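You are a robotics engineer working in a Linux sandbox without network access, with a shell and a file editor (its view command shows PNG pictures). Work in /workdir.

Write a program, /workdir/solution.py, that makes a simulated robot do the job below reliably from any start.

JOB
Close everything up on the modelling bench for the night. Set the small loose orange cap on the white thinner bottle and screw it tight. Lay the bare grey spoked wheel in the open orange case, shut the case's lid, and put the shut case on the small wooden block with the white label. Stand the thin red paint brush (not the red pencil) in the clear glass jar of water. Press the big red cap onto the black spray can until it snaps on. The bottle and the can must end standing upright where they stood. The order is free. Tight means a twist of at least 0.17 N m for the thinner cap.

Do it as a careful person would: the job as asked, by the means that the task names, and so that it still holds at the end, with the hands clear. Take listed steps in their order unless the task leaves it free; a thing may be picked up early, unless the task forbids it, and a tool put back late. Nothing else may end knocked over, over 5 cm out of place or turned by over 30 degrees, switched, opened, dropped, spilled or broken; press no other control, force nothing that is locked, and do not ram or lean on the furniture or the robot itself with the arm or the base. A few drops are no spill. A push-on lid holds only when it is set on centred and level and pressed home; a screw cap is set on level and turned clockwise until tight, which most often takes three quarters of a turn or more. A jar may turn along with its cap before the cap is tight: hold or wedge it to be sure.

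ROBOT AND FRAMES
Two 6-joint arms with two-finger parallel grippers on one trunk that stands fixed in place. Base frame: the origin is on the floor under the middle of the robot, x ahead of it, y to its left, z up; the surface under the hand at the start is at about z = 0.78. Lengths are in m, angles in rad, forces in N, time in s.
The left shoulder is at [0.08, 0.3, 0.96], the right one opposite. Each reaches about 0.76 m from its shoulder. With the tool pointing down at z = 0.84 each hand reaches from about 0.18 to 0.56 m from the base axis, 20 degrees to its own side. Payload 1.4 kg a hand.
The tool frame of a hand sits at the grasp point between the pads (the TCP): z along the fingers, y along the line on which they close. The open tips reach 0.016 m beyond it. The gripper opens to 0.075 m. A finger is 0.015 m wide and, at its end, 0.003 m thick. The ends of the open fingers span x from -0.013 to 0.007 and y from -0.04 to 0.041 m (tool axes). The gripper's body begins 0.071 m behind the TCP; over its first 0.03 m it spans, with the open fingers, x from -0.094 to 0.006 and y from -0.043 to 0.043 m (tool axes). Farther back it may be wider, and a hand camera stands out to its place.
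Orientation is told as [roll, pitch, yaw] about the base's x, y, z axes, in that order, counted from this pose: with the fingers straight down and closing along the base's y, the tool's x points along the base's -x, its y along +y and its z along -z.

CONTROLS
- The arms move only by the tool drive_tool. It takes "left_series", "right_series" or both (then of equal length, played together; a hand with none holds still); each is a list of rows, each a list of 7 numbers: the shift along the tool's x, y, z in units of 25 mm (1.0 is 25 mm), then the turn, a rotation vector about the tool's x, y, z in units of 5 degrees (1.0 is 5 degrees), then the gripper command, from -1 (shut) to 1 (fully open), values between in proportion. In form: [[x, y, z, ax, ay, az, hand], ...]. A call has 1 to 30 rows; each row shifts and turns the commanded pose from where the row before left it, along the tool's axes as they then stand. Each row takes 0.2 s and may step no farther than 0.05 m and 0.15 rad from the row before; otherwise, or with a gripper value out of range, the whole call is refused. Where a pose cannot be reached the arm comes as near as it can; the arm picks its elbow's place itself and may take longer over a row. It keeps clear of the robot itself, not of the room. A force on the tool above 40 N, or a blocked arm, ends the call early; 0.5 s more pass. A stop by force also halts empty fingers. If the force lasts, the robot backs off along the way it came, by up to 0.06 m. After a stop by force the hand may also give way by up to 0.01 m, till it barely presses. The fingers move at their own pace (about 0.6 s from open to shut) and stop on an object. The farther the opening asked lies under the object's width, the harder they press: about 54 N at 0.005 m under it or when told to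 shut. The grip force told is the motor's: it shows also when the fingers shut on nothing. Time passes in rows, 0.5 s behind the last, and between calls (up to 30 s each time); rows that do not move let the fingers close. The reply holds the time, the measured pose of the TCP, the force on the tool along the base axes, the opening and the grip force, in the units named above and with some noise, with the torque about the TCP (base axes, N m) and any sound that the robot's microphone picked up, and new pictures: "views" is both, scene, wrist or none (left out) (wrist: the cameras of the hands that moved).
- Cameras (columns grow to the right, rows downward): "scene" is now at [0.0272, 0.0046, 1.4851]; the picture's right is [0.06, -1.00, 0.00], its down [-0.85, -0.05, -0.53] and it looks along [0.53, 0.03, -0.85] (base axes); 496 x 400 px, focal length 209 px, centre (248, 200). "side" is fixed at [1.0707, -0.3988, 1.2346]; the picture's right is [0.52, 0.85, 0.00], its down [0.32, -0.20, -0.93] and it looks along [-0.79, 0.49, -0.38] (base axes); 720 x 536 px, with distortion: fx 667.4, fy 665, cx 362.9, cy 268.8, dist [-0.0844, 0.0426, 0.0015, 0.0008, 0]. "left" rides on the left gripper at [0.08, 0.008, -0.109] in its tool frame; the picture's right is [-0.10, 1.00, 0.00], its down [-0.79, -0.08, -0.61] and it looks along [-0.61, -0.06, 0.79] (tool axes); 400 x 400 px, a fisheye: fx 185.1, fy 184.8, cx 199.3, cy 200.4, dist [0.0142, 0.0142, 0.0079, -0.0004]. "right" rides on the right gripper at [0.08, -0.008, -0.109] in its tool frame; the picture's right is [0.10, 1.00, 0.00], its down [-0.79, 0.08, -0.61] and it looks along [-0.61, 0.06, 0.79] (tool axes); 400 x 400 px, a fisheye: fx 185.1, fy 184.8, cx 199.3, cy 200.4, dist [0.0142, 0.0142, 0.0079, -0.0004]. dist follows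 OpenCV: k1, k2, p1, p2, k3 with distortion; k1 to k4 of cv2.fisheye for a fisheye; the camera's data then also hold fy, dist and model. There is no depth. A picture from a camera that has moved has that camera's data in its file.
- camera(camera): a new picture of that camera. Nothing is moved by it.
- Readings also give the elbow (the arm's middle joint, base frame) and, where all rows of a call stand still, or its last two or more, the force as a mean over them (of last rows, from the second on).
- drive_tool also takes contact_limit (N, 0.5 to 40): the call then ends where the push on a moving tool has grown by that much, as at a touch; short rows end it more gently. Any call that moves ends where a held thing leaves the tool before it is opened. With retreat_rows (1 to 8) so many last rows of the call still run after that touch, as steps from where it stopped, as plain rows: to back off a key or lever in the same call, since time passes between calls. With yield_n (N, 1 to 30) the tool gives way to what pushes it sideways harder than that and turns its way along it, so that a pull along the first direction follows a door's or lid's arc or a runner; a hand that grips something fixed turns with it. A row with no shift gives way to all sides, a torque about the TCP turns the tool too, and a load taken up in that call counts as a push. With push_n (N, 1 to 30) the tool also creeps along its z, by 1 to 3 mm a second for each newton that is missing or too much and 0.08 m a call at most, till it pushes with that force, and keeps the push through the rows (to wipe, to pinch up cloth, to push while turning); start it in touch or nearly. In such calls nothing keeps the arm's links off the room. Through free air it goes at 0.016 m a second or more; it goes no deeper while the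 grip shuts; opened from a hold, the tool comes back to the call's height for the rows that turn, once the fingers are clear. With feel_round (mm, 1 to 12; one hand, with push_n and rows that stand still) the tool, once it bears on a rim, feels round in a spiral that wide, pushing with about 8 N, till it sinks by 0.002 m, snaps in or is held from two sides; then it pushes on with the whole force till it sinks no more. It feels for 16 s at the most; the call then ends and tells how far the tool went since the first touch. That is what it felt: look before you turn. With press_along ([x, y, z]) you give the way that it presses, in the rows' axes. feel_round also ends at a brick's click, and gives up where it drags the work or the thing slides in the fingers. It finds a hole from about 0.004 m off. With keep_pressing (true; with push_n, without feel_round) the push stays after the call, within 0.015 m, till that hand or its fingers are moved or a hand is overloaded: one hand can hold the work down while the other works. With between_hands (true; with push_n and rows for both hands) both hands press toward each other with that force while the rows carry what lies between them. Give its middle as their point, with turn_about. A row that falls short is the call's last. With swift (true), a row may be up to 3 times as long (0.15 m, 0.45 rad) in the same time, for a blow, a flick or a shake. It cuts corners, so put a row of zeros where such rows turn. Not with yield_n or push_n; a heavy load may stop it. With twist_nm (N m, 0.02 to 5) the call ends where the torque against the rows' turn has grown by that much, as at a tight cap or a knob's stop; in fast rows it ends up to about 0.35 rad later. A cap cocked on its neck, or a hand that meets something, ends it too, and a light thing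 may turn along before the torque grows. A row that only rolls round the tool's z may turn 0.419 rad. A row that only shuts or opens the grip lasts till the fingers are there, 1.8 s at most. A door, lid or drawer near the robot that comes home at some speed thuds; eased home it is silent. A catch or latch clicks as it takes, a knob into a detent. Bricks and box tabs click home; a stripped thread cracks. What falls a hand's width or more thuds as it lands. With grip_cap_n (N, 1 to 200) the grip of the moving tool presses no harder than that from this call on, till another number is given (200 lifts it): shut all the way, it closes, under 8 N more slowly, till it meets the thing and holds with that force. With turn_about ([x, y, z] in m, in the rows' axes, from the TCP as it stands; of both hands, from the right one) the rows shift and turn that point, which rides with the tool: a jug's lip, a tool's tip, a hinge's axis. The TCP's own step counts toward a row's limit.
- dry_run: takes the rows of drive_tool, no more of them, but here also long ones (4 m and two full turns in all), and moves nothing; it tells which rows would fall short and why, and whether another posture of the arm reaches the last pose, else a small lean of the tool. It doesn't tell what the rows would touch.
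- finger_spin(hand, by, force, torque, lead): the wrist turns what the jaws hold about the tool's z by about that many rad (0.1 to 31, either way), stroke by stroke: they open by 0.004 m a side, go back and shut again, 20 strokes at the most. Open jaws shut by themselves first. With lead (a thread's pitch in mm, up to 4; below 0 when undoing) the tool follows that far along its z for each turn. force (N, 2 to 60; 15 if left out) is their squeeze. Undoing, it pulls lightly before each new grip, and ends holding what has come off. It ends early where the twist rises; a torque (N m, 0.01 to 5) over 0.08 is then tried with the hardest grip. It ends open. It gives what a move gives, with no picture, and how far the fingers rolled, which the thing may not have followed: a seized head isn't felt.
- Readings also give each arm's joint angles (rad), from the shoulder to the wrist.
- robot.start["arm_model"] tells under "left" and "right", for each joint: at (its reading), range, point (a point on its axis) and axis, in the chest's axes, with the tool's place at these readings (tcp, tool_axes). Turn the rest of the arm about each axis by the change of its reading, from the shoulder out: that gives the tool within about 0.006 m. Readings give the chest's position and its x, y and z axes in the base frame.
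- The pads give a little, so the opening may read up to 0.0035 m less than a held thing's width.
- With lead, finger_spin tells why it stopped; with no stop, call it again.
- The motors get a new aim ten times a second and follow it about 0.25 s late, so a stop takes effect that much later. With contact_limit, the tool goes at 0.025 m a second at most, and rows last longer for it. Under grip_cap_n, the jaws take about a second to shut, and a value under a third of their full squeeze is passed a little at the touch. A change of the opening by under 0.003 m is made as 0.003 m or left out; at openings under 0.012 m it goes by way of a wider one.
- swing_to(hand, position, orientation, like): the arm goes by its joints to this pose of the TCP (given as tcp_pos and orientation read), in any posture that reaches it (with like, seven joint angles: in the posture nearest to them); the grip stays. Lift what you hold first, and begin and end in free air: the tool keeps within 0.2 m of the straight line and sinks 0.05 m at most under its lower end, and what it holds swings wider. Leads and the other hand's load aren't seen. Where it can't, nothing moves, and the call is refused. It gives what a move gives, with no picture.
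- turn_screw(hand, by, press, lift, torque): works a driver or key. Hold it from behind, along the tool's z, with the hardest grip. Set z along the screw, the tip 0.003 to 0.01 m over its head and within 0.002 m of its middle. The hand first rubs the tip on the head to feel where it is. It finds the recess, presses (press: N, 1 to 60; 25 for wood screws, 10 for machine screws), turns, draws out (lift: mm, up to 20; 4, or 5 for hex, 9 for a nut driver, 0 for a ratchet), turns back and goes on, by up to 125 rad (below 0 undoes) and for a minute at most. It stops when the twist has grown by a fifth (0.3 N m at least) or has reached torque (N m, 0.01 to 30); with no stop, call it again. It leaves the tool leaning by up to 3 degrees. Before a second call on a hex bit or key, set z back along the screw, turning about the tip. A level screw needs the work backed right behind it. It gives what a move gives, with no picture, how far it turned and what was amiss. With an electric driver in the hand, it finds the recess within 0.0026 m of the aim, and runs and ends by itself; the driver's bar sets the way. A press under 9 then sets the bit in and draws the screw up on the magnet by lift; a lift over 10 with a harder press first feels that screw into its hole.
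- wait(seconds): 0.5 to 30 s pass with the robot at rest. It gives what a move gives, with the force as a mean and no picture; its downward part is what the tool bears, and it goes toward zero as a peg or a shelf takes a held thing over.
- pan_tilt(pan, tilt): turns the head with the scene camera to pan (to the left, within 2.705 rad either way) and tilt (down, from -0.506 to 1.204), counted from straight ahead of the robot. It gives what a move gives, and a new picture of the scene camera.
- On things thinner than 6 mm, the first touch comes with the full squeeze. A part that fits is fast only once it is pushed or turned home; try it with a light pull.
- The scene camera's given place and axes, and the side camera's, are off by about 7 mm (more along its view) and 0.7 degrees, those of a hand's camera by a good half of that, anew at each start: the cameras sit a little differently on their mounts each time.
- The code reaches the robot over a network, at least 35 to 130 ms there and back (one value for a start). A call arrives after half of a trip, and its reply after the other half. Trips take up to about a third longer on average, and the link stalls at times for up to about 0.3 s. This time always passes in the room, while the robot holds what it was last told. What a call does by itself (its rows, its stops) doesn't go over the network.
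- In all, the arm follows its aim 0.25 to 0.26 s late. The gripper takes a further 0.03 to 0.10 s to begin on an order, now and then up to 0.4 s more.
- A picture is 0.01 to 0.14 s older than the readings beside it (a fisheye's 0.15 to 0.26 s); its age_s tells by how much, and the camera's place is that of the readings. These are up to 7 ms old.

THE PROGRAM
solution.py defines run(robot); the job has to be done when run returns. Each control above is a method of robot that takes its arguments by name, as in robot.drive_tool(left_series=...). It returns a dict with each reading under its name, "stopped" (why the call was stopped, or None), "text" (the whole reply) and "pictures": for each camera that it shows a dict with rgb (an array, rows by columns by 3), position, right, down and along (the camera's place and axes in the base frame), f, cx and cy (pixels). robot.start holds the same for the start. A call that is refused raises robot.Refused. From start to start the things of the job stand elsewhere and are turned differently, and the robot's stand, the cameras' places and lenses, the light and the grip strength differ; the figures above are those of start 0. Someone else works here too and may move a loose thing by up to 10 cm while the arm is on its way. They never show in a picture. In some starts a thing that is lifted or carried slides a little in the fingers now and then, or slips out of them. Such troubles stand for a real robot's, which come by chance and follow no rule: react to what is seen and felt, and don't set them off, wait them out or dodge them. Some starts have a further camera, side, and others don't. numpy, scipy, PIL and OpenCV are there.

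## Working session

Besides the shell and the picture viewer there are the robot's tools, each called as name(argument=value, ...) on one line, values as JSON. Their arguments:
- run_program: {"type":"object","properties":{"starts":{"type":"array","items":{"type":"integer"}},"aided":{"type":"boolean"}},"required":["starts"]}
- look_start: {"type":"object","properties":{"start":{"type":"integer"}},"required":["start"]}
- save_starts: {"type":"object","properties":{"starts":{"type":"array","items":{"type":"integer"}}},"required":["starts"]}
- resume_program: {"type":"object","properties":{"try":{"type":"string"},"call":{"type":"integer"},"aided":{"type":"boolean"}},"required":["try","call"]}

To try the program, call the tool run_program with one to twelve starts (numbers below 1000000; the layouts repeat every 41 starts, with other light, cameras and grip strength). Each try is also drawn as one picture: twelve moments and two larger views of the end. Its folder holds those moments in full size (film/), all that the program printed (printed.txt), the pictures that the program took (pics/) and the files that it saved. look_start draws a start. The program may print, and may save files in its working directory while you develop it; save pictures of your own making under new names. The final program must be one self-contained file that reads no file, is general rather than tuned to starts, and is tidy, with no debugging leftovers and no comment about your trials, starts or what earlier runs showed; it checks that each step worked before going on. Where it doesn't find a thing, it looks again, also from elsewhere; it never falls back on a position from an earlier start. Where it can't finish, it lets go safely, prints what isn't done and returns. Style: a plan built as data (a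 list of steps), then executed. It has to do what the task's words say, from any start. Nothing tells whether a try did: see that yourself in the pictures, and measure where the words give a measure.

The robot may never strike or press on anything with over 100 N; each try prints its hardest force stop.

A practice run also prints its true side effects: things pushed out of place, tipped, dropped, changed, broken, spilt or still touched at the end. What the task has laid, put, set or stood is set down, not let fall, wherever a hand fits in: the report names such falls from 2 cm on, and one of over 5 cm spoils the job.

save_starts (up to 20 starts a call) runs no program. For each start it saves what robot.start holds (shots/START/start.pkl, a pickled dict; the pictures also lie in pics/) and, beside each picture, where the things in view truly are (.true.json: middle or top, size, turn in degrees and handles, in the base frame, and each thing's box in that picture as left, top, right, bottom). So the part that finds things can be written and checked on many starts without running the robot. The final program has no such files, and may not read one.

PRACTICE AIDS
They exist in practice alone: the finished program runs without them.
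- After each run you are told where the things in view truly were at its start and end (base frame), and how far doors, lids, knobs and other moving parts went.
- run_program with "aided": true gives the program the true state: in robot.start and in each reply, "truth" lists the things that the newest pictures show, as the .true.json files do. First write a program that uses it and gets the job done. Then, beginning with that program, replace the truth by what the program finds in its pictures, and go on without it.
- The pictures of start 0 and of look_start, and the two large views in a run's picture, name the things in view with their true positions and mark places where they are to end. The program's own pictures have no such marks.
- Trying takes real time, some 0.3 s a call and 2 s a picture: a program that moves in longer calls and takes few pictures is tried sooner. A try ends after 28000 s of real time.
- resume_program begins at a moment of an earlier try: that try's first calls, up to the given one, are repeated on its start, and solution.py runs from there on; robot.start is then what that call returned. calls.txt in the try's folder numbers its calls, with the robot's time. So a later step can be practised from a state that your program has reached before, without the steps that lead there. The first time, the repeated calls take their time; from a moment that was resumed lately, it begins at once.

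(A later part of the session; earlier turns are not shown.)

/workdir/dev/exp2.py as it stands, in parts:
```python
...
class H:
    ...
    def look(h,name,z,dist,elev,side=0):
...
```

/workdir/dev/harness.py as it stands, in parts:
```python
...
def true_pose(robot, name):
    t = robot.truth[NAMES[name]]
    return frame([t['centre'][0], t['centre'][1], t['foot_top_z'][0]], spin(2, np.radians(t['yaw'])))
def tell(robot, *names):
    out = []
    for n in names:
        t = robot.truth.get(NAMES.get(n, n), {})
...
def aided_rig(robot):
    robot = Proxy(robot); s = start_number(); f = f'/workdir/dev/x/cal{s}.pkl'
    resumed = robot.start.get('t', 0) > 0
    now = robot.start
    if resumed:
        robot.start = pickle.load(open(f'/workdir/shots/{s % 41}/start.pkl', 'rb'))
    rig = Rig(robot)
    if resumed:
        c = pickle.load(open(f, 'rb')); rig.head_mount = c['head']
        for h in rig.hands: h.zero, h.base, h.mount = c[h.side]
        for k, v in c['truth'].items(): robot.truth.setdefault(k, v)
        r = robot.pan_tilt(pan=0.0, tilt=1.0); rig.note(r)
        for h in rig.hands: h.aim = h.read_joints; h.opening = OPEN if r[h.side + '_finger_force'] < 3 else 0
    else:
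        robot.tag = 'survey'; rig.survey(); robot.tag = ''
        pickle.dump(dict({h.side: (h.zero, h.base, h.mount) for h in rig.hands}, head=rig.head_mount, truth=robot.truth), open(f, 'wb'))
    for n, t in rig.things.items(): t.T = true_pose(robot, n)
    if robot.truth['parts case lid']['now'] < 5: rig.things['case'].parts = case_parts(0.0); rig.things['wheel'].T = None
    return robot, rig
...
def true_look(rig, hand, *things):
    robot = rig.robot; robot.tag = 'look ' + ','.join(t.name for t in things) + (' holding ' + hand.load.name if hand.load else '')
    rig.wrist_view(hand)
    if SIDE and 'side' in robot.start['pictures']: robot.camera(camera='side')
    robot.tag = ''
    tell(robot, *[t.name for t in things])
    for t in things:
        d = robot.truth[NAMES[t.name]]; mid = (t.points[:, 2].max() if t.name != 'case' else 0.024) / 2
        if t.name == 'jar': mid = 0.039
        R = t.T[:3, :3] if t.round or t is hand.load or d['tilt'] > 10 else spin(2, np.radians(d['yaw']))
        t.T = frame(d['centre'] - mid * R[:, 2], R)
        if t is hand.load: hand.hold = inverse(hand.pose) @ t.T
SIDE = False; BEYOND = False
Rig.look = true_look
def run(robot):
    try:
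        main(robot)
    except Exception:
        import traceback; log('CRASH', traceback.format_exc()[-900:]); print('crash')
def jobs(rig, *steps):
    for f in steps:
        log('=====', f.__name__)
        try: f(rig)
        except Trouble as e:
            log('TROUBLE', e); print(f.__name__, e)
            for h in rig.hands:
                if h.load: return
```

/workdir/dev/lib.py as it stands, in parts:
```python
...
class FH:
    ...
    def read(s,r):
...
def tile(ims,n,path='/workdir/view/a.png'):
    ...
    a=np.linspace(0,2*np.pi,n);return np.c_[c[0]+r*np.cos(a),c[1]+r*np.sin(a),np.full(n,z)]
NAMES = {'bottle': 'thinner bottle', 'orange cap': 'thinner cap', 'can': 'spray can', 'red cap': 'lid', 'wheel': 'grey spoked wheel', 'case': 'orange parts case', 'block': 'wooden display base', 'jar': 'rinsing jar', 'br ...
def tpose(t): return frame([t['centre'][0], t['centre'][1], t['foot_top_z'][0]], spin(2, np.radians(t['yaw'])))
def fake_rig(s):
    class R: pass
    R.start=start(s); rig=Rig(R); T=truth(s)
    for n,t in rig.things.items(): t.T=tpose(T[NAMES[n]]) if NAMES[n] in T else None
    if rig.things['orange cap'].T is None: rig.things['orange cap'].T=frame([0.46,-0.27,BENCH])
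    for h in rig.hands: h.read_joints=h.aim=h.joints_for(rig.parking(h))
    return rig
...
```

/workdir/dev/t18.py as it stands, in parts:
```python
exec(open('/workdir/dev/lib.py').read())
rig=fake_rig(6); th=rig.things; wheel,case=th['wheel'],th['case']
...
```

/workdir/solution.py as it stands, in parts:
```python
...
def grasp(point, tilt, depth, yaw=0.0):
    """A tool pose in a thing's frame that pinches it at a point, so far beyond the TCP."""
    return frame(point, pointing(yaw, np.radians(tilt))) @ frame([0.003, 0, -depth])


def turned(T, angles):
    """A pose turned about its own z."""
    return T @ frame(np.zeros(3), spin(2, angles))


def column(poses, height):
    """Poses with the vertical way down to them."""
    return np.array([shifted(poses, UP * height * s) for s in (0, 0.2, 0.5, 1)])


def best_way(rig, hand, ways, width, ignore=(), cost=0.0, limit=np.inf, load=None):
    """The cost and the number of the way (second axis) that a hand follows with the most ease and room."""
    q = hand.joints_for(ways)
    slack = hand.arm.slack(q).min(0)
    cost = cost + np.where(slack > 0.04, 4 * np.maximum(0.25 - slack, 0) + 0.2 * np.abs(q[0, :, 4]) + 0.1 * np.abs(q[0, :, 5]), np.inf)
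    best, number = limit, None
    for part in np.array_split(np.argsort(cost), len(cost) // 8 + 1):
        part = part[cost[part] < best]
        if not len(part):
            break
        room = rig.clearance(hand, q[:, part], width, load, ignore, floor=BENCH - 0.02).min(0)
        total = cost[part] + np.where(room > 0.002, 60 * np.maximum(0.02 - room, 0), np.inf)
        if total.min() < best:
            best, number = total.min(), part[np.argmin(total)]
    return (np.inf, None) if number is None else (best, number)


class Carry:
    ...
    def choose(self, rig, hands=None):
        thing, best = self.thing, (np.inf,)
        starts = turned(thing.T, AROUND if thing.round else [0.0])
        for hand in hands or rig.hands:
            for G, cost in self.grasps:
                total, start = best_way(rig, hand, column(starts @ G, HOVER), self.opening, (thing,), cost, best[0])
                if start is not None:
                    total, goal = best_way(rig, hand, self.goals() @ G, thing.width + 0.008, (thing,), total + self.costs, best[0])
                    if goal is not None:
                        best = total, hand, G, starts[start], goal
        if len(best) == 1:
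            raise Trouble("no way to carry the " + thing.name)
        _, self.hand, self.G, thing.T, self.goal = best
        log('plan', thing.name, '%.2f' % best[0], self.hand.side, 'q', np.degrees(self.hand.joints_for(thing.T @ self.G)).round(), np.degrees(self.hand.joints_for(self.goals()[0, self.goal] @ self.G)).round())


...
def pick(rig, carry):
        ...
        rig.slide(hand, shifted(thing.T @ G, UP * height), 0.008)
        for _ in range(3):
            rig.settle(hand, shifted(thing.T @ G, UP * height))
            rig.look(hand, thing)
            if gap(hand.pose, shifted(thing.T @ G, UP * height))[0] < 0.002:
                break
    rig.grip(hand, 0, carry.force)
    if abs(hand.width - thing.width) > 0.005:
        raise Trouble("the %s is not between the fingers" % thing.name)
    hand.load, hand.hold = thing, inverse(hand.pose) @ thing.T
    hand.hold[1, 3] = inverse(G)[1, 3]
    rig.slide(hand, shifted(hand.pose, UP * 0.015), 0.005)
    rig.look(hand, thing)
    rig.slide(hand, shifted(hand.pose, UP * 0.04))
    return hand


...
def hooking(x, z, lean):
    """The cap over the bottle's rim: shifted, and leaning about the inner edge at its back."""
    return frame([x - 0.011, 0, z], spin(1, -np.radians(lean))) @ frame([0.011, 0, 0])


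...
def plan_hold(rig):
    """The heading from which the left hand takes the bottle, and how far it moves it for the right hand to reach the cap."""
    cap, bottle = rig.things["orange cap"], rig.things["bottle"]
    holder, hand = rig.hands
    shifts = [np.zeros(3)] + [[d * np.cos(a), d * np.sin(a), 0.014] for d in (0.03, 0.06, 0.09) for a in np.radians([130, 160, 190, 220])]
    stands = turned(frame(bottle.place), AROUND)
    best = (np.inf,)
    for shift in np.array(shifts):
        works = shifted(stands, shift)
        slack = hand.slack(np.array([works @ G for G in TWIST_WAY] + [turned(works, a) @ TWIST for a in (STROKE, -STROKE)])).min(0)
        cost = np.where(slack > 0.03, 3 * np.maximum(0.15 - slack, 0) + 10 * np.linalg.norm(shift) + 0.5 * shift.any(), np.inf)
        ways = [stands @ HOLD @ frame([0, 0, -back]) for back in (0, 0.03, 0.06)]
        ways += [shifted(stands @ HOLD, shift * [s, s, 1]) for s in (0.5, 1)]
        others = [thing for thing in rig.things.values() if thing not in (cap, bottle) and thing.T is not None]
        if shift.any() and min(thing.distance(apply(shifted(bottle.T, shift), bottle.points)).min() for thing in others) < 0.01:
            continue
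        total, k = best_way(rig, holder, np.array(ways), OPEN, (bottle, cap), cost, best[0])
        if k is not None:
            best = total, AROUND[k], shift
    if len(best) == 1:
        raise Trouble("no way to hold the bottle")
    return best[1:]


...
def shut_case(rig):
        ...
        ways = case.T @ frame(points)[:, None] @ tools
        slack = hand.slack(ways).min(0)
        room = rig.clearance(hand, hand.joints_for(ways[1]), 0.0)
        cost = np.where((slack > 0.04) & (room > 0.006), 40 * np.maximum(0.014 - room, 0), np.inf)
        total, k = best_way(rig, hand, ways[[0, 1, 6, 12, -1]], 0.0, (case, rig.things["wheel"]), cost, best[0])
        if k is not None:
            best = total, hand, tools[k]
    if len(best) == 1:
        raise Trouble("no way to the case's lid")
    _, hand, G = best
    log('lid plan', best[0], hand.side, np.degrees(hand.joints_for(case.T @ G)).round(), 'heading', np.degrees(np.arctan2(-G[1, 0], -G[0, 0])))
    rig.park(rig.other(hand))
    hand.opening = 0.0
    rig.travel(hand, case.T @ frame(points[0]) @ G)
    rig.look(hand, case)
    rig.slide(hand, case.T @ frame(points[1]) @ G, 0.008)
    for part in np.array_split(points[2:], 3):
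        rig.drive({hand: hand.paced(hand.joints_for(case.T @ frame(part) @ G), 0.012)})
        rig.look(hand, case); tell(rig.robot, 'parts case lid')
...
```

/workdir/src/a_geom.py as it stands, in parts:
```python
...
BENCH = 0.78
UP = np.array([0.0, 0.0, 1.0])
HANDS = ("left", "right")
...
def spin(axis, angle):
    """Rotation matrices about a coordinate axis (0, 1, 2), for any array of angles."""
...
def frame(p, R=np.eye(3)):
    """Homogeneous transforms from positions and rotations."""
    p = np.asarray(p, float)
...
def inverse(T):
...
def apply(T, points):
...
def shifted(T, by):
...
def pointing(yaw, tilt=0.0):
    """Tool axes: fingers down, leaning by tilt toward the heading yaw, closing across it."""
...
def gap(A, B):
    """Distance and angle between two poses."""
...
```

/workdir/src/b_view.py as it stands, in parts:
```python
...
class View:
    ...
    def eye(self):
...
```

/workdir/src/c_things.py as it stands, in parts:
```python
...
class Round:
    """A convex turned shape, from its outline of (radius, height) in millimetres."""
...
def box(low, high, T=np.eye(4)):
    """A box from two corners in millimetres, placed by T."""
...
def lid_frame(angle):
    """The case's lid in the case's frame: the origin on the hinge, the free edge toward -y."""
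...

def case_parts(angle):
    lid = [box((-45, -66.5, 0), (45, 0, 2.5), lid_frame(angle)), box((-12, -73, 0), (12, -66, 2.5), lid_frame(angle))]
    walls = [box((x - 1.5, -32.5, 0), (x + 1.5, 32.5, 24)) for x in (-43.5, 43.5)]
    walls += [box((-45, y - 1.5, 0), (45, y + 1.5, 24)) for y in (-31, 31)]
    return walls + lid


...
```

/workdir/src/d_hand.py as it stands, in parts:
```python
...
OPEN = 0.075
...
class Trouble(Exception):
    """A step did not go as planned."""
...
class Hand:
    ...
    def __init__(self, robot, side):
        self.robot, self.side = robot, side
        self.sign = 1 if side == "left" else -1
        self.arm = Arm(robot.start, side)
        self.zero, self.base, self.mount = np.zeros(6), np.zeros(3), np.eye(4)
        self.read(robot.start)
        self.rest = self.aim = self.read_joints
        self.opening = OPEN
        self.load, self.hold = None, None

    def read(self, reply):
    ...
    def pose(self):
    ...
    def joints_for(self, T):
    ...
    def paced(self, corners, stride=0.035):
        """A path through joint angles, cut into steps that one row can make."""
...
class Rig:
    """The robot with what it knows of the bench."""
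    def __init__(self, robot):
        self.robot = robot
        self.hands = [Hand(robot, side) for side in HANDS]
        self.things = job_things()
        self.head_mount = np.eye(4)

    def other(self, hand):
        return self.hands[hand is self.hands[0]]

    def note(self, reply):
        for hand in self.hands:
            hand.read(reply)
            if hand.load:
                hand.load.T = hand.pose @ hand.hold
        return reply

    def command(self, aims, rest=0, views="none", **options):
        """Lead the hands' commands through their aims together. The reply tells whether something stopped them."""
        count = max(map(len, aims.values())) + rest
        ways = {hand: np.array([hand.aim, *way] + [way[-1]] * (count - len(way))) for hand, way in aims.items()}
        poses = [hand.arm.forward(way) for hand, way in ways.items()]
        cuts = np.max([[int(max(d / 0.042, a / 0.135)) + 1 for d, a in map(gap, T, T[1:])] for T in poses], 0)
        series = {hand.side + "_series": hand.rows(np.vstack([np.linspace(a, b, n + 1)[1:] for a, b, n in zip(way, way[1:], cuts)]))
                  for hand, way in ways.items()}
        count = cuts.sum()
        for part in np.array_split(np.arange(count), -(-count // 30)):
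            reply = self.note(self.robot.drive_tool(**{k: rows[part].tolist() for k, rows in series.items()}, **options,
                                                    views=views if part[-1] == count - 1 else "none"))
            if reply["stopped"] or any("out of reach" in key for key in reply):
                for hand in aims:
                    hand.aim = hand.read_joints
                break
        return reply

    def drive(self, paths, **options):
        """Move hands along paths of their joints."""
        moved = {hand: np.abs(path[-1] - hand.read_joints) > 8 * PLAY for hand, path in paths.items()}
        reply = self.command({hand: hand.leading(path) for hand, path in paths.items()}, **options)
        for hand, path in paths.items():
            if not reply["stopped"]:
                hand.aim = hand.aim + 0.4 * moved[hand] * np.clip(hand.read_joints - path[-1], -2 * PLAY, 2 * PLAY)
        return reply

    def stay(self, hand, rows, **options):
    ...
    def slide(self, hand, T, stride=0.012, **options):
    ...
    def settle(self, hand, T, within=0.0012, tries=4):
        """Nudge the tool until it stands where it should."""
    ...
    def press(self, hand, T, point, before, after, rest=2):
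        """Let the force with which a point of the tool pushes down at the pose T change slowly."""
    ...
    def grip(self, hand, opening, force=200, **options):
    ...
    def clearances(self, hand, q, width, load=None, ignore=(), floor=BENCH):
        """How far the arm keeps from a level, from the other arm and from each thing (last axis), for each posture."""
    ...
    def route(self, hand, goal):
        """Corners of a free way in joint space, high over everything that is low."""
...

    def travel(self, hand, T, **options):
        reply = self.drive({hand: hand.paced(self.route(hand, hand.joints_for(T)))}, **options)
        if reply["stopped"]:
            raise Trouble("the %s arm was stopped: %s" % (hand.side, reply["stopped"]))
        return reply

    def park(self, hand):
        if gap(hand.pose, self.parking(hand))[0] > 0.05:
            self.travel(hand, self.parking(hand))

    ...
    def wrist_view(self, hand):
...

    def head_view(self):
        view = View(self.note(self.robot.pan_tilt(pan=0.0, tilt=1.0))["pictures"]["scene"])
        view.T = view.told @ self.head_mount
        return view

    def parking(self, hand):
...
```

```bash
cd /workdir; python3 - <<'EOF'
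p='src/c_things.py'; s=open(p).read()
s=s[:s.index('def case_parts')]+'''def lid_parts(T=np.eye(4)):
    return [box((-45, -66.5, 0), (45, 0, 2.5), T), box((-12, -73, 0), (12, -66, 2.5), T)]


class Thing:
    """A thing of the job. T is its pose, with the origin in the middle of its foot; None while it is not known."""

    def __init__(self, name, parts, width=0.0):
        self.name, self.parts, self.width = name, parts, width
        self.round = isinstance(parts[0], Round)
        self.T = None

    @property
    def place(self):
        return self.T[:3, 3]

    @property
    def points(self):
        return np.concatenate([part.points for part in self.parts])

    def distance(self, points):
        local = (points - self.place) @ self.T[:3, :3]
        return np.min([part.distance(local) for part in self.parts], 0)


class Lid(Thing):
    """The case's lid while it stands open. Once shut, it counts as a part of the case."""

    def __init__(self, case):
        self.name, self.parts, self.case, self.angle = "lid", lid_parts(), case, np.radians(100)

    @property
    def T(self):
        return self.case.T @ lid_frame(self.angle) if self.angle and self.case.T is not None else None

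    def shut(self):
        self.angle = 0.0
        self.case.parts = [box((-45, -32.5, 0), (45, 32.5, 26.5)), lid_parts(lid_frame(0))[1]]


def job_things():
    case = Thing("case", [box((-45, -32.5, 0), (45, 32.5, 24))], 0.064)
    return {thing.name: thing for thing in (
        Thing("bottle", [Round((22, 0), (22, 85), (21.3, 88), (19, 93), (14.5, 99), (11, 103)), Round((10.5, 103), (10.5, 116))], 0.043),
        Thing("orange cap", [Round((13, 0), (13, 14))], 0.025),
        Thing("can", [Round((33, 0), (33, 147), (28.5, 155), (23.5, 162), (16.5, 167)), Round((8, 167), (8, 179))]),
        Thing("red cap", [Round((33, 0), (32.6, 46), (31.5, 49), (29, 51))], 0.060),
        Thing("wheel", [Round((25, 0.5), (27.3, 3.5), (28, 7), (27.3, 10.5), (25, 13), (21, 14))], 0.055),
        case, Lid(case),
        Thing("block", [box((-50, -70, 0), (50, 70, 18))]),
        Thing("jar", [Round((33, 0), (33, 65), (30, 72)), Round((30, 72), (30, 78))]),
        Thing("brush", [box((-85, -2, 0), (85, 2, 5))], 0.002))}
'''
open(p,'w').write(s)

p='src/d_hand.py'; s=open(p).read()
old=s[s.index('''            if reply["stopped"] or any('''):s.index('''    def drive(self, paths''')]
new='''            short = [reply[key] for key in reply if "out of reach" in key]
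            if reply["stopped"] or short:
                for hand in aims:
                    hand.aim = hand.read_joints
                if reply["stopped"] and "torque grew" not in reply["stopped"]:
                    raise Trouble(reply["stopped"])
                if short and part[-1] < count - 1:
                    raise Trouble(short[0])
                break
        return reply

'''
s=s.replace(old,new)
s=s.replace('''    def note(self, reply):
''','''    def note(self, reply):
        self.heard += str(reply.get("heard", ""))
''').replace('''        self.head_mount = np.eye(4)

    def other''','''        self.head_mount = np.eye(4)
        self.heard = ""

    def other''')
old=s[s.index('''    def travel(self'''):s.index('''    def park(self''')]
s=s.replace(old,'''    def travel(self, hand, T):
        goal = hand.joints_for(T)
        if hand.arm.slack(goal) < 0:
            raise Trouble("the %s arm does not reach there" % hand.side)
        self.drive({hand: hand.paced(self.route(hand, goal))})

''')
s=s.replace("        self.load, self.hold = None, None\n","        self.load, self.hold, self.source = None, None, None     # what it holds, how, and where that lay\n")
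open(p,'w').write(s)
EOF
cat > src/e_jobs.py <<'EOF'


# ---------------------------------------------------------------- choosing grasps and ways

AROUND = np.radians(np.arange(0, 360, 10))
HOVER = 0.05


def grasp(point, tilt, depth, yaw=0.0):
    """A tool pose in a thing's frame that pinches it at a point, so far beyond the TCP."""
    return frame(point, pointing(yaw, np.radians(tilt))) @ frame([0.003, 0, -depth])


def turned(T, angles):
    """A pose turned about its own z."""
    return T @ frame(np.zeros(3), spin(2, angles))


def column(poses, height):
    """Poses with the vertical way down to them."""
    return np.array([shifted(poses, UP * height * s) for s in (0, 0.2, 0.5, 1)])


def best_way(rig, hand, ways, width, ignore=(), cost=0.0, limit=np.inf, load=None):
    """The cost and the number of the way (second axis) that a hand follows with the most ease and room."""
    q = hand.joints_for(ways)
    slack = hand.arm.slack(q).min(0)
    strain = 4 * np.maximum(0.25 - slack, 0) + 0.2 * np.abs(q[0, :, 4]) + 0.1 * np.abs(q[0, :, 5])
    cost = cost + np.where(slack > 0.04, strain, np.inf)
    best, number = limit, None
    for part in np.array_split(np.argsort(cost), len(cost) // 8 + 1):
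        part = part[cost[part] < best]
        if not len(part):
            break
        room = rig.clearances(hand, q[:, part], width, load, ignore, floor=BENCH - 0.03).min((0, 2))
        total = cost[part] + np.where(room > 0.003, 2 * (np.maximum(0.025 - room, 0) / 0.02) ** 2, np.inf)
        if total.min() < best:
            best, number = total.min(), part[np.argmin(total)]
    return (np.inf, None) if number is None else (best, number)


class NoWay(Trouble):
    """No grasp serves both where a thing lies and where it is to go."""


class Carry:
    """How a thing may be carried: grasps with their costs, and a function that gives the thing's ways into its target."""

    def __init__(self, thing, grasps, opening, ways, target=None, costs=0.0, force=200):
        self.thing, self.grasps, self.opening, self.force = thing, grasps, opening, force
        self.ways, self.target, self.costs = ways, target, costs

    def choose(self, rig):
        """Settle on a hand, a grasp and a way. A round thing's frame is turned to suit the grasp."""
        thing, best = self.thing, (np.inf,)
        starts = turned(thing.T, AROUND if thing.round else [0.0])
        for hand in rig.hands:
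            for G, cost in self.grasps:
                total, start = best_way(rig, hand, column(starts @ G, HOVER), self.opening, (thing,), cost, best[0])
                if start is not None:
                    total, way = self.best_goal(rig, hand, G, total, best[0])
                    if way is not None:
                        best = total, hand, G, starts[start], way
        if len(best) == 1:
            raise NoWay("no way to carry the " + thing.name)
        _, self.hand, self.G, thing.T, self.way = best
        log('plan', thing.name, '%.2f' % best[0], self.hand.side, 'q', np.degrees(self.hand.joints_for(thing.T @ self.G)).round(), np.degrees(self.hand.joints_for(self.goal() @ self.G)).round())

    def best_goal(self, rig, hand, G, cost=0.0, limit=np.inf):
        load = apply(inverse(G), self.thing.points[::5])
        return best_way(rig, hand, self.ways() @ G, self.thing.width + 0.008, (self.thing, self.target), cost + self.costs, limit, load)

    def goal(self, stage=0):
        return self.ways()[stage, self.way]

    def tool(self, T):
        """The tool's pose that puts the held thing at T."""
        return T @ inverse(self.hand.hold)

    def pick(self, rig):
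        """Take the thing from where it lies, and lift it."""
        thing = self.thing
        for _ in range(4):
            self.choose(rig)
            hand, G, expected = self.hand, self.G, thing.T
            rig.park(rig.other(hand))
            hand.opening = self.opening
            rig.travel(hand, shifted(thing.T @ G, UP * HOVER))
            rig.look(hand, thing)
            if near(expected, thing.T):
                break
        else:
            raise Trouble("the %s does not keep its place" % thing.name)
        above = thing.points[:, 2].max() - (G @ [-0.003, 0, 0.016, 1])[2] + 0.012
        rig.line_up(hand, lambda: shifted(thing.T @ G, UP * above), [thing])
        if thing.width < 0.006:
            # A thin thing is caught only with the fingertips on the bench.
            rig.slide(hand, shifted(thing.T @ G, -0.005 * UP), 0.004, rest=1)
        else:
            rig.line_up(hand, lambda: thing.T @ G, [thing], 0.003)
        rig.grip(hand, 0, self.force)
        if abs(hand.width - thing.width) > 0.005:
            raise Trouble("the %s is not between the fingers" % thing.name)
        hand.load, hand.hold, hand.source = thing, inverse(hand.pose) @ thing.T, thing.T
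        hand.hold[1, 3] = inverse(G)[1, 3]
        rig.slide(hand, shifted(hand.pose, UP * 0.015), 0.005)
        rig.look(hand, thing)
        rig.slide(hand, shifted(hand.pose, UP * (HOVER - 0.015)))

    def bring(self, rig):
        """Carry the thing to the beginning of its way into the target, wherever that now is."""
        for _ in range(4):
            _, self.way = self.best_goal(rig, self.hand, inverse(self.hand.hold))
            if self.way is None:
                raise Trouble("no way on with the " + self.thing.name)
            expected = self.goal(-1)
            rig.travel(self.hand, self.tool(expected))
            rig.look(self.hand, *filter(None, (self.thing, self.target)))
            if near(expected, self.goal(-1)):
                return
        raise Trouble("the %s does not keep its place" % self.target.name)

    def set_down(self, rig):
        """Lower the thing until it rests at its goal."""
        rig.slide(self.hand, self.tool(shifted(self.goal(), -0.002 * UP)), 0.004, rest=1)
        return self.thing.place[2] - self.goal()[2, 3] < 0.004


def near(A, B):
    distance, angle = gap(A, B)
    return distance < 0.015 and angle < 0.15


def release(rig, hand, opening, rise):
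    rig.grip(hand, opening)
    hand.load = None
    rig.slide(hand, shifted(hand.pose, UP * rise), 0.008)


def check(holds, complaint):
    if not holds:
        raise Trouble(complaint)


def lay_anew(rig, thing, grasps, opening, cost_of_yaw):
    """Lay a thing on a free spot of the bench nearby, turned so that it is easier to work with."""
    spots = [thing.place * [1, 1, 0] + [x, y, BENCH] for x in np.arange(-0.15, 0.06, 0.05) for y in (-0.06, 0, 0.06)]
    poses = turned(frame([p for p in spots if 0.26 < p[0] < 0.47])[:, None], AROUND[::2]).reshape(-1, 4, 4)
    costs = cost_of_yaw(np.arctan2(poses[:, 1, 0], poses[:, 0, 0])) + 3 * np.linalg.norm(poses[:, :3, 3] - thing.place, axis=1)
    carry = Carry(thing, grasps, opening, lambda: column(poses, 0.03), costs=costs)
    carry.pick(rig)
    carry.bring(rig)
    carry.set_down(rig)
    release(rig, carry.hand, opening, HOVER)
    rig.look(carry.hand, thing)


# ---------------------------------------------------------------- the thinner

RIM = 0.116
HOLD = grasp((0, 0, 0.067), 70, 0.012)                # the left hand on the bottle
TWIST = grasp((0, 0, 0.116), -9, 0.010)               # the right hand on the cap, leaning away from the left one
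TWIST_WAY = np.array([shifted(grasp((0, 0, 0.116), 10, 0.010), [0.04, 0, 0.045]), shifted(TWIST, UP * 0.022), TWIST])
STROKE = np.radians(22)
TIGHT = 0.40                                          # as the motors tell it, whose friction may be 0.15 N m of that


def hooking(x, z, lean):
    """The cap over the bottle's rim: shifted, and leaning about the inner edge at its back."""
    return frame([x - 0.011, 0, z], spin(1, -np.radians(lean))) @ frame([0.011, 0, 0])


def set_thinner_cap(rig):
    """The cap fits closely, so it is hooked over the rim aslant and then rolled level."""
    cap, bottle = rig.things["orange cap"], rig.things["bottle"]
    marks = np.array([hooking(0, -0.011, 0), hooking(0, 0.03, 0), hooking(-0.005, -0.002, 25), hooking(-0.005, 0.03, 25)])

    def rims():
        return turned(frame(bottle.place + UP * RIM), AROUND)

    def at(x, z, lean):
        return carry.tool(rims()[carry.way] @ hooking(x, z, lean))

    def seated():
        offset = cap.place - bottle.place
        return offset[2] < RIM - 0.0045 and np.linalg.norm(offset[:2]) < 0.006

    carry = Carry(cap, [(grasp((0, 0, 0.009), tilt, 0.010), tilt / 40) for tilt in (0, 10, 20, 30)], 0.05,
                  lambda: rims() @ marks[:, None], bottle)
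    carry.pick(rig)
    carry.bring(rig)
    hand = carry.hand
    for _ in range(5):
        rig.line_up(hand, lambda: at(-0.005, 0.006, 25), [cap, bottle])
        rig.line_up(hand, lambda: at(-0.005, -0.002, 25), [cap, bottle])
        way = [at(x, -0.0025, 25) for x in np.linspace(-0.005, 0.004, 5)[1:]]
        way += [at(0.004, -0.003, lean) for lean in np.linspace(25, 0, 11)[1:]]
        way += [at(x, z, 0) for x, z in ((0.003, -0.005), (0.002, -0.007), (0, -0.009), (0, -0.010))]
        rig.drive({hand: hand.joints_for(np.array(way))}, rest=2)
        rig.look(hand, cap, bottle)
        if seated():
            release(rig, hand, 0.045, 0.03)
            rig.look(hand, cap, bottle)
            return check(seated(), "the cap did not stay on the bottle")
        rig.slide(hand, at(0, 0.012, 0), 0.004)
    raise Trouble("the cap does not go over the bottle's rim")


def plan_hold(rig):
    """The heading from which the left hand takes the bottle, and how far it moves it for the right hand to reach the cap."""
    cap, bottle = rig.things["orange cap"], rig.things["bottle"]
    holder, hand = rig.hands
    shifts = [np.zeros(3)] + [[d * np.cos(a), d * np.sin(a), 0.014] for d in (0.03, 0.06, 0.09, 0.12) for a in np.radians([130, 160, 190, 220])]
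    stands = turned(frame(bottle.place), AROUND)
    load = apply(inverse(HOLD), bottle.points[::5])
    best = (np.inf,)
    for shift in np.array(shifts):
        works = shifted(stands, shift)
        slack = hand.slack(np.array([works @ G for G in TWIST_WAY] + [turned(works, a) @ TWIST for a in (STROKE, -STROKE)])).min(0)
        cost = np.where(slack > 0.03, 3 * np.maximum(0.15 - slack, 0) + 10 * np.linalg.norm(shift) + 0.5 * shift.any(), np.inf)
        ways = [stands @ HOLD @ frame([0, 0, -back]) for back in (0, 0.03, 0.06)]
        ways += [shifted(stands @ HOLD, shift * [s, s, 1]) for s in (0.5, 1)]
        total, k = best_way(rig, holder, np.array(ways), OPEN, (bottle, cap), cost, best[0], load)
        if k is not None:
            best = total, AROUND[k], shift
    check(len(best) > 1, "no way to hold the bottle")
    log('screw plan %.2f' % best[0], np.degrees(best[1]), best[2])
    return best[1:]


def screw_thinner_cap(rig):
    """The left hand holds the bottle while the right hand turns the cap, stroke by stroke."""
    cap, bottle = rig.things["orange cap"], rig.things["bottle"]
    holder, hand = rig.hands

    def held(back=0.0):
        return turned(frame(bottle.place * [1, 1, 0] + UP * BENCH), heading) @ HOLD @ frame([0, 0, -back])

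    def axis(angle=0.0):
        return turned(frame(cap.place - UP * 0.107), heading + angle)

    def angle():
        R = (inverse(axis()) @ hand.pose @ inverse(TWIST))[:3, :3]
        return np.arctan2(R[1, 0], R[0, 0])

    def turn_to(end, step, **options):
        angles = np.linspace(angle(), end, int(abs(end - angle()) / step) + 2)[1:]
        return rig.drive({hand: hand.joints_for(axis(angles) @ TWIST)}, **options)

    def twist():
        """The twist on the cap, as a mean of what both hands bear."""
        readings = []
        for _ in range(3):
            rig.stay(hand, 1)
            readings.append(hand.torque[2] - holder.torque[2])
        log('   twist', np.array(readings) / 2, hand.torque[2], holder.torque[2])
        return np.mean(readings) / 2

    def stroke():
        """One turn of the cap. Tells whether it is tight."""
        turn_to(STROKE, 0.11)
        rig.settle(hand, axis(STROKE) @ TWIST, 0.002)
        rig.grip(hand, 0)
        check(abs(hand.width - cap.width) < 0.004, "the cap is not between the fingers")
        turn_to(-STROKE, 0.07, twist_nm=0.3)
        for aim in np.arange(angle(), -STROKE, -0.04)[1:]:
            rig.drive({hand: hand.joints_for(axis([aim]) @ TWIST)}, rest=2)
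            if twist() > TIGHT:
                return True
        return False

    for _ in range(3):
        heading, shift = plan_hold(rig)
        expected = held()
        holder.opening = OPEN
        rig.travel(holder, shifted(held(0.06), UP * 0.03))
        rig.look(holder, bottle, cap)
        if near(expected, held()):
            break
    rig.line_up(holder, lambda: held(0.035), [bottle, cap], 0.003)
    rig.line_up(holder, held, [bottle, cap], 0.003)
    rig.grip(holder, 0, 35)
    check(abs(holder.width - bottle.width) < 0.004, "the bottle is not between the fingers")
    home = holder.pose
    try:
        if shift.any():
            rig.slide(holder, shifted(home, shift * UP), 0.004)
            rig.slide(holder, shifted(home, shift), 0.008)
            rig.settle(holder, shifted(home, shift), 0.002)
            bottle.T, cap.T = (holder.pose @ inverse(home) @ thing.T for thing in (bottle, cap))
        rig.look(holder, bottle, cap)
        hand.opening = 0.04
        rig.travel(hand, axis() @ TWIST_WAY[0])
        rig.look(hand, cap, bottle)
        for G in TWIST_WAY[1:]:
            rig.line_up(hand, lambda: axis() @ G, [cap, bottle])
        for count in range(24):
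            tight = stroke()
            rig.robot.camera(camera='right'); tell(rig.robot, 'orange cap', 'bottle')
            if tight:
                turn_to(angle() + 0.02, 0.07)
                break
            rig.grip(hand, 0.036)
    finally:
        if gap(hand.pose, axis() @ TWIST)[0] < 0.035:
            rig.grip(hand, 0.04)
            turn_to(0, 0.11)
            for G in TWIST_WAY[1::-1]:
                rig.slide(hand, axis() @ G)
        rig.park(hand)
        if shift.any():
            rig.slide(holder, shifted(home, shift * UP), 0.008)
            rig.slide(holder, home, 0.004)
        rig.settle(holder, home)
        bottle.T, cap.T = (shifted(thing.T, -shift) for thing in (bottle, cap))
        rig.grip(holder, OPEN)
        rig.slide(holder, shifted(home @ frame([0, 0, -0.06]), UP * 0.01), 0.008)
    rig.look(holder, bottle, cap)
    check(tight, "the cap does not get tight")


# ---------------------------------------------------------------- the wheel and its case

def lay_wheel(rig):
    wheel, case = rig.things["wheel"], rig.things["case"]
    askew = np.radians(np.tile(np.arange(-20, 21, 5), 2))
    angles = askew + np.repeat([np.pi / 2, -np.pi / 2], 9)
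    carry = Carry(wheel, [(grasp((0, 0, 0.009), tilt, 0.011), abs(tilt) / 100) for tilt in range(-10, 45, 5)], OPEN,
                  lambda: column(turned(shifted(case.T, UP * 0.002), angles), 0.045), case, 10 * askew ** 2)
    try:
        carry.choose(rig)
    except NoWay:
        walls = [(grasp((0, -0.031, 0.016), tilt, 0.008, yaw), tilt / 100) for tilt in (0, 15, 30, 45) for yaw in (0, np.pi)]
        lay_anew(rig, case, walls, 0.025, lambda yaw: 2 * (1 + np.sin(yaw)))
    carry.pick(rig)
    carry.bring(rig)
    for _ in range(4):
        rig.line_up(carry.hand, lambda: carry.tool(shifted(carry.goal(), UP * 0.03)), [wheel, case], 0.0015)
        if carry.set_down(rig):
            release(rig, carry.hand, wheel.width + 0.008, 0.045)
            rig.look(carry.hand, wheel, case)
            return check(np.abs(wheel.place - case.place).max() < 0.016 and wheel.place[2] < case.place[2] + 0.008, "the wheel does not lie flat in the case")
    raise Trouble("the wheel does not go into the case")


def shut_case(rig):
    """The shut fingertips push the lid over and ease it down."""
    case, lid, wheel = rig.things["case"], rig.things["lid"], rig.things["wheel"]
    arc = [lid_frame(a) @ [0, -0.056, 0.0035, 1] for a in np.radians([*range(100, 12, -6), 12, 9, 6, 4, 2, 0, -2])]
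    points = frame(np.array([arc[0] + [0, 0.024, 0.05, 0], arc[0] + [0, 0.024, 0, 0], *arc])[:, :3])
    tools = np.array([grasp((0, 0, 0), tilt, 0.016, yaw) for tilt in (0, 15, 30) for yaw in AROUND])
    best = (np.inf,)
    for hand in rig.hands:
        ways = case.T @ points[:, None] @ tools
        room = rig.clearances(hand, hand.joints_for(ways[1]), 0.0).min(1)
        cost = np.where(room > 0.006, 40 * np.maximum(0.016 - room, 0), np.inf)
        total, k = best_way(rig, hand, ways[[0, 1, 6, 12, -1]], 0.0, (case, lid, wheel), cost, best[0])
        if k is not None:
            best = total, hand, tools[k]
    check(len(best) > 1, "no way to the case's lid")
    _, hand, G = best
    log('lid plan', best[0], hand.side, np.degrees(hand.joints_for(case.T @ G)).round(), 'heading', np.degrees(np.arctan2(-G[1, 0], -G[0, 0])))
    rig.park(rig.other(hand))
    hand.opening, expected = 0.0, case.T
    rig.travel(hand, case.T @ points[0] @ G)
    rig.look(hand, case)
    check(near(expected, case.T), "the case has been moved")
    rig.slide(hand, case.T @ points[1] @ G, 0.008)
    rig.drive({hand: hand.paced(hand.joints_for(case.T @ points[2:] @ G), 0.012)})
    T, tip = case.T @ points[-2] @ G, np.array([-0.003, 0, 0.016])
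    rig.press(hand, T, tip, 0, 9)
    left_open = hand.pose[2, 3] - T[2, 3]
    log('   lid gap', left_open * 1e3)
    rig.press(hand, T, tip, 9, 0)
    rig.slide(hand, shifted(T, UP * 0.06))
    check(left_open < 0.004, "the lid does not shut")
    lid.shut()
    wheel.T = None
    rig.look(hand, case)


def put_case(rig):
    case, block = rig.things["case"], rig.things["block"]
    # The tab at the middle of the lid keeps the fingers toward the case's ends.
    grasps = [(grasp((x, 0, 0.012), tilt, 0.009, yaw), tilt / 100) for x in (-0.028, 0.028) for yaw in (0, np.pi) for tilt in (0, 10, 20, 30, 45)]
    carry = Carry(case, grasps, OPEN, lambda: column(turned(shifted(block.T, UP * 0.018), AROUND), 0.035), block,
                  np.abs(np.sin(2 * AROUND)) + 0.2 * np.abs(np.cos(AROUND)))
    carry.pick(rig)
    carry.bring(rig)
    carry.set_down(rig)
    release(rig, carry.hand, OPEN, HOVER)
    rig.look(carry.hand, case, block)
    check(np.linalg.norm(case.place - block.place - 0.018 * UP) < 0.02, "the case is not on the block")


# ---------------------------------------------------------------- the spray can

def cap_can(rig):
    cap, can = rig.things["red cap"], rig.things["can"]
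    carry = Carry(cap, [(grasp((0, 0, 0.033), tilt, 0.008), abs(tilt - 35) / 60) for tilt in (15, 25, 35, 45, 55)], OPEN,
                  lambda: column(turned(frame(can.place + UP * 0.148), AROUND), 0.05), can, force=20)
    carry.pick(rig)
    carry.bring(rig)
    hand = carry.hand
    for _ in range(3):
        rig.heard = ""
        for height in (0.037, 0.02):
            rig.line_up(hand, lambda: carry.tool(shifted(carry.goal(), UP * height)), [cap, can])
        carry.set_down(rig)
        T, middle, force = carry.tool(carry.goal()), apply(hand.hold, np.array([[0, 0, 0.03]]))[0], 0
        while "snap" not in rig.heard and force < 22:
            rig.press(hand, T, middle, force, force + 4)
            force += 4
        rig.press(hand, T, middle, force, 0)
        if "snap" in rig.heard:
            release(rig, hand, OPEN, 0.045)
            rig.look(hand, cap, can)
            return check(np.linalg.norm(cap.place - can.place - 0.148 * UP) < 0.008, "the red cap is not on the can")
    raise Trouble("the red cap does not snap on")


# ---------------------------------------------------------------- the brush

def stand_brush(rig):
    brush, jar = rig.things["brush"], rig.things["jar"]
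    leans = np.radians([0, 10, 20, 28])
    stands = [frame([-0.04 * np.tan(lean), 0, 0.006], spin(2, np.pi) @ spin(1, np.pi / 2 - lean)) @ frame([-0.085, 0, -0.0025]) for lean in leans]

    def ways():
        """The brush with its bristles on the jar's floor, leaning toward any heading, and drawn out from there."""
        poses = (turned(frame(jar.place), AROUND)[:, None] @ stands).reshape(-1, 4, 4)
        return np.array([poses @ frame([-out, 0, 0]) for out in (0, 0.05, 0.105)])

    grasps = [(grasp((x, 0, 0.004), tilt, 0.013, np.pi), abs(tilt) / 40 + 5 * abs(x + 0.045))
              for x in (-0.07, -0.05, -0.03) for tilt in (-28, -14, 0, 14, 28)]
    carry = Carry(brush, grasps, 0.03, ways, jar, np.tile(np.abs(leans - 0.33), len(AROUND)))
    try:
        carry.choose(rig)
    except NoWay:
        middles = [(grasp((0, 0, 0.004), tilt, 0.013, yaw), tilt / 40) for tilt in (0, 14, 28) for yaw in (0, np.pi)]
        lay_anew(rig, brush, middles, 0.03, lambda yaw: 2 * (1 + np.cos(yaw)))
    carry.pick(rig)
    carry.bring(rig)
    hand = carry.hand
    rig.line_up(hand, lambda: carry.tool(carry.goal(-1)), [brush, jar], 0.004)
    rig.slide(hand, carry.tool(carry.goal()), 0.008, rest=1)
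    rig.grip(hand, 0.03)
    hand.load = None
    rig.robot.camera(camera='left'); tell(rig.robot, 'brush', 'jar')
    rig.grip(hand, OPEN)
    rig.slide(hand, shifted(hand.pose @ frame([0, 0, -0.05]), UP * 0.06))
    rig.look(hand, brush, jar)
EOF
python3 - <<'EOF'
p='/workdir/src/d_hand.py'; s=open(p).read()
s=s.replace('''    def head_view(self):''','''    def line_up(self, hand, goal, things, within=0.002):
        """Bring the tool to a pose that depends on where things are, looking at them from there."""
        self.slide(hand, goal(), 0.008)
        for _ in range(3):
            self.settle(hand, goal(), 0.6 * within)
            self.look(hand, *things)
            if gap(hand.pose, goal())[0] < within:
                return
        self.settle(hand, goal(), 0.6 * within)

    def head_view(self):''')
open(p,'w').write(s)
p='/workdir/dev/lib.py'; s=open(p).read()
s=s.replace("    for n,t in rig.things.items(): t.T=tpose(T[NAMES[n]]) if NAMES[n] in T else None","    for n in NAMES: rig.things[n].T=tpose(T[NAMES[n]]) if NAMES[n] in T else None")
s=s.replace("frame([0.46,-0.27,BENCH])","frame([0.5,-0.27 if s!=18 else -0.17,BENCH])")
open(p,'w').write(s)
p='/workdir/dev/harness.py'; s=open(p).read()
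s=s.replace("    for n, t in rig.things.items(): t.T = true_pose(robot, n)","    for n in NAMES: rig.things[n].T = true_pose(robot, n)")
s=s.replace("rig.things['case'].parts = case_parts(0.0);","rig.things['lid'].shut();")
s=s.replace("""        if t is hand.load: hand.hold = inverse(hand.pose) @ t.T
""","""        if t is hand.load:
            new = inverse(hand.pose) @ t.T
            if gap(new, hand.hold)[0] > 0.012: hand.load = None; raise Trouble('the %s is not in the hand' % t.name)
            log('      hold change', (new - hand.hold)[:3, 3] * 1e3) if gap(new, hand.hold)[0] > 0.003 else 0
            hand.hold = new
""")
s=s[:s.index('def jobs(rig')]+'''def jobs(rig, *steps):
    for f in steps:
      for attempt in range(2):
        log('=====', f.__name__)
        try:
            f(rig); break
        except Trouble as e:
            log('TROUBLE', e); print(f.__name__, e)
            for h in rig.hands:
                if gap(h.pose, rig.parking(h))[0] > 0.05:
                    rig.robot.tag = 'trouble'; rig.wrist_view(h); tell(rig.robot, *NAMES)
                    if h.load and 'left the tool' not in str(e): return
                    h.load = None; rig.grip(h, max(h.width + 0.01, 0.03)); rig.slide(h, shifted(h.pose, UP * 0.03)); rig.park(h)
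            rig.head_view()
            for n in NAMES:
                if rig.things[n].T is not None: rig.things[n].T = true_pose(rig.robot, n)
'''+s[s.index('def run(robot)'):]
open(p,'w').write(s)
EOF
cat > dev/t17.py <<'EOF'
exec(open('/workdir/dev/lib.py').read())
class Stop(Exception): pass
out=[]
def log(*a): out.append(' '.join(str(x) for x in a))
def halt(*a,**k): raise Stop
Rig.park=halt; Rig.travel=halt
t0=time.time()
for s in eval(sys.argv[1]):
    rig=fake_rig(s); th=rig.things; o=[]
    for f in (set_thinner_cap,lay_wheel,shut_case,put_case,cap_can,stand_brush,screw_thinner_cap):
        out.clear()
        try: f(rig)
        except Stop:
            w=out[-1].split()
            if f is screw_thinner_cap: o.append(w[2][:3]+'*'*('0.01' in out[-1])); continue
            k=[i for i,x in enumerate(w) if x in HANDS][0]; o.append('%s%.1f'%(w[k][0],float(w[k-1]))+'*'*(f in (lay_wheel,stand_brush) and len(out)==1))
        except Trouble: o.append('NONE')
        except ValueError: o.append('?')
        if f is set_thinner_cap: th['orange cap'].T=shifted(th['bottle'].T,UP*0.108)
        if f is lay_wheel: th['wheel'].T=None
        if f is shut_case: th['lid'].shut()
        if f is put_case: th['case'].T=shifted(th['block'].T,UP*0.018)
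        if f is cap_can: th['red cap'].T=shifted(th['can'].T,UP*0.135)
    print(s,*o,end='\n' if s%3==2 else ' || ',flush=True)
print(time.time()-t0)
EOF
python3 dev/t17.py "range(40)"
```

```text
0 r0.3 r1.9 r0.1 l0.5 l0.0 l0.4 0.0 || 1 r0.5 r1.9 r0.2 r0.2 l0.8 l0.3 0.1 || 2 r0.9 r1.9 l0.2 l0.6 l0.0 l1.0 1.4*
3 r1.0 r1.9 l0.2 r0.6 l0.2 l0.4 1.6* || 4 r0.6 l2.0 r0.0 l0.2 l0.3 l0.4 0.0 || 5 r0.0 r2.2 l0.1 r0.8 l0.0 l0.2 0.0
6 r0.3 l3.0* l1.2 r2.9 l0.0 l0.3 0.0* || 7 r0.5 r1.8 l0.2 l0.3 l0.2 l1.5* 1.2* || 8 r1.6 r1.9 r0.1 r0.9 l0.4 r2.0 0.7
9 r0.2 r1.9 l0.2 r0.5 l0.3 l0.3 0.0 || 10 r0.2 r1.8 l0.3 r0.8 l0.2 l0.3 0.0 || 11 r0.4 r1.8 r0.2 r0.7 l0.0 l0.2 1.3*
12 r0.3 r2.2 r0.1 l0.6 l0.8 l2.5 0.8 || 13 r0.8 r1.9 l0.2 l0.8 l0.0 l1.1 1.3* || 14 r0.0 r1.8 l0.2 l0.7 l0.5 l0.2 0.0
15 r0.2 r1.9 l0.1 r0.2 l0.1 l0.8 0.0 || 16 r0.1 r2.2 l0.1 r0.3 l0.3 l0.8 0.0 || 17 r0.2 r1.8 l0.1 l0.5 l0.3 l0.3 0.0*
18 NONE r2.0 r0.1 r0.5 l1.0 l0.3 0.5 || 19 r2.0 r1.9 l0.3 l0.6 l0.2 l1.9 0.2 || 20 r0.4 r1.9 r0.2 l0.9 l0.0 l0.1 0.2
21 r1.8 r1.9 r0.0 l0.6 l0.0 l0.1 1.5* || 22 r0.1 r1.8 r0.1 r0.7 l0.0 l1.4 0.0 || 23 r1.3 r2.0 r0.2 l0.5 l0.5 l0.2 0.0*
24 r0.3 r1.8 l0.5 l1.0 l0.0 l0.2 0.0 || 25 r0.0 r2.0 l0.1 r0.6 l0.0 l0.1 0.0* || 26 r0.2 r1.9 r0.2 r0.7 l0.3 l0.2 0.0
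27 r0.9 r1.9 l0.2 l0.6 l0.7 l0.9 1.7* || 28 r0.7 r1.8 r0.4 r1.7 l0.0 l0.1 1.4* || 29 r0.3 r1.9 l0.2 l0.1 l0.0 l1.3* 0.6
30 r0.9 l1.9 r0.2 l0.5 l0.0 l0.1 0.1 || 31 r0.6 l2.6 l0.1 r1.9 l0.6 l4.2 0.0 || 32 r0.2 l1.9 l0.1 l0.5 l0.1 l0.2 0.0*
33 r0.8 r1.8 r0.2 l0.5 l0.0 l0.2 1.4* || 34 r0.2 l2.6 r0.1 l0.8 l0.0 l0.9 0.0 || 35 r0.1 r1.9 r0.2 r0.5 l0.3 l0.3 0.0
36 r1.6 r1.9 l0.1 r0.3 l2.7 l0.7 1.9* || 37 r0.4 r1.9 l0.0 r0.5 l0.0 l0.3 0.0 || 38 r1.3 r1.9 r0.3 r0.7 l0.0 l0.3 1.2*
39 r0.3 r1.8 r0.2 r1.0 l0.2 l2.2 0.4 || 37.777536153793335
```

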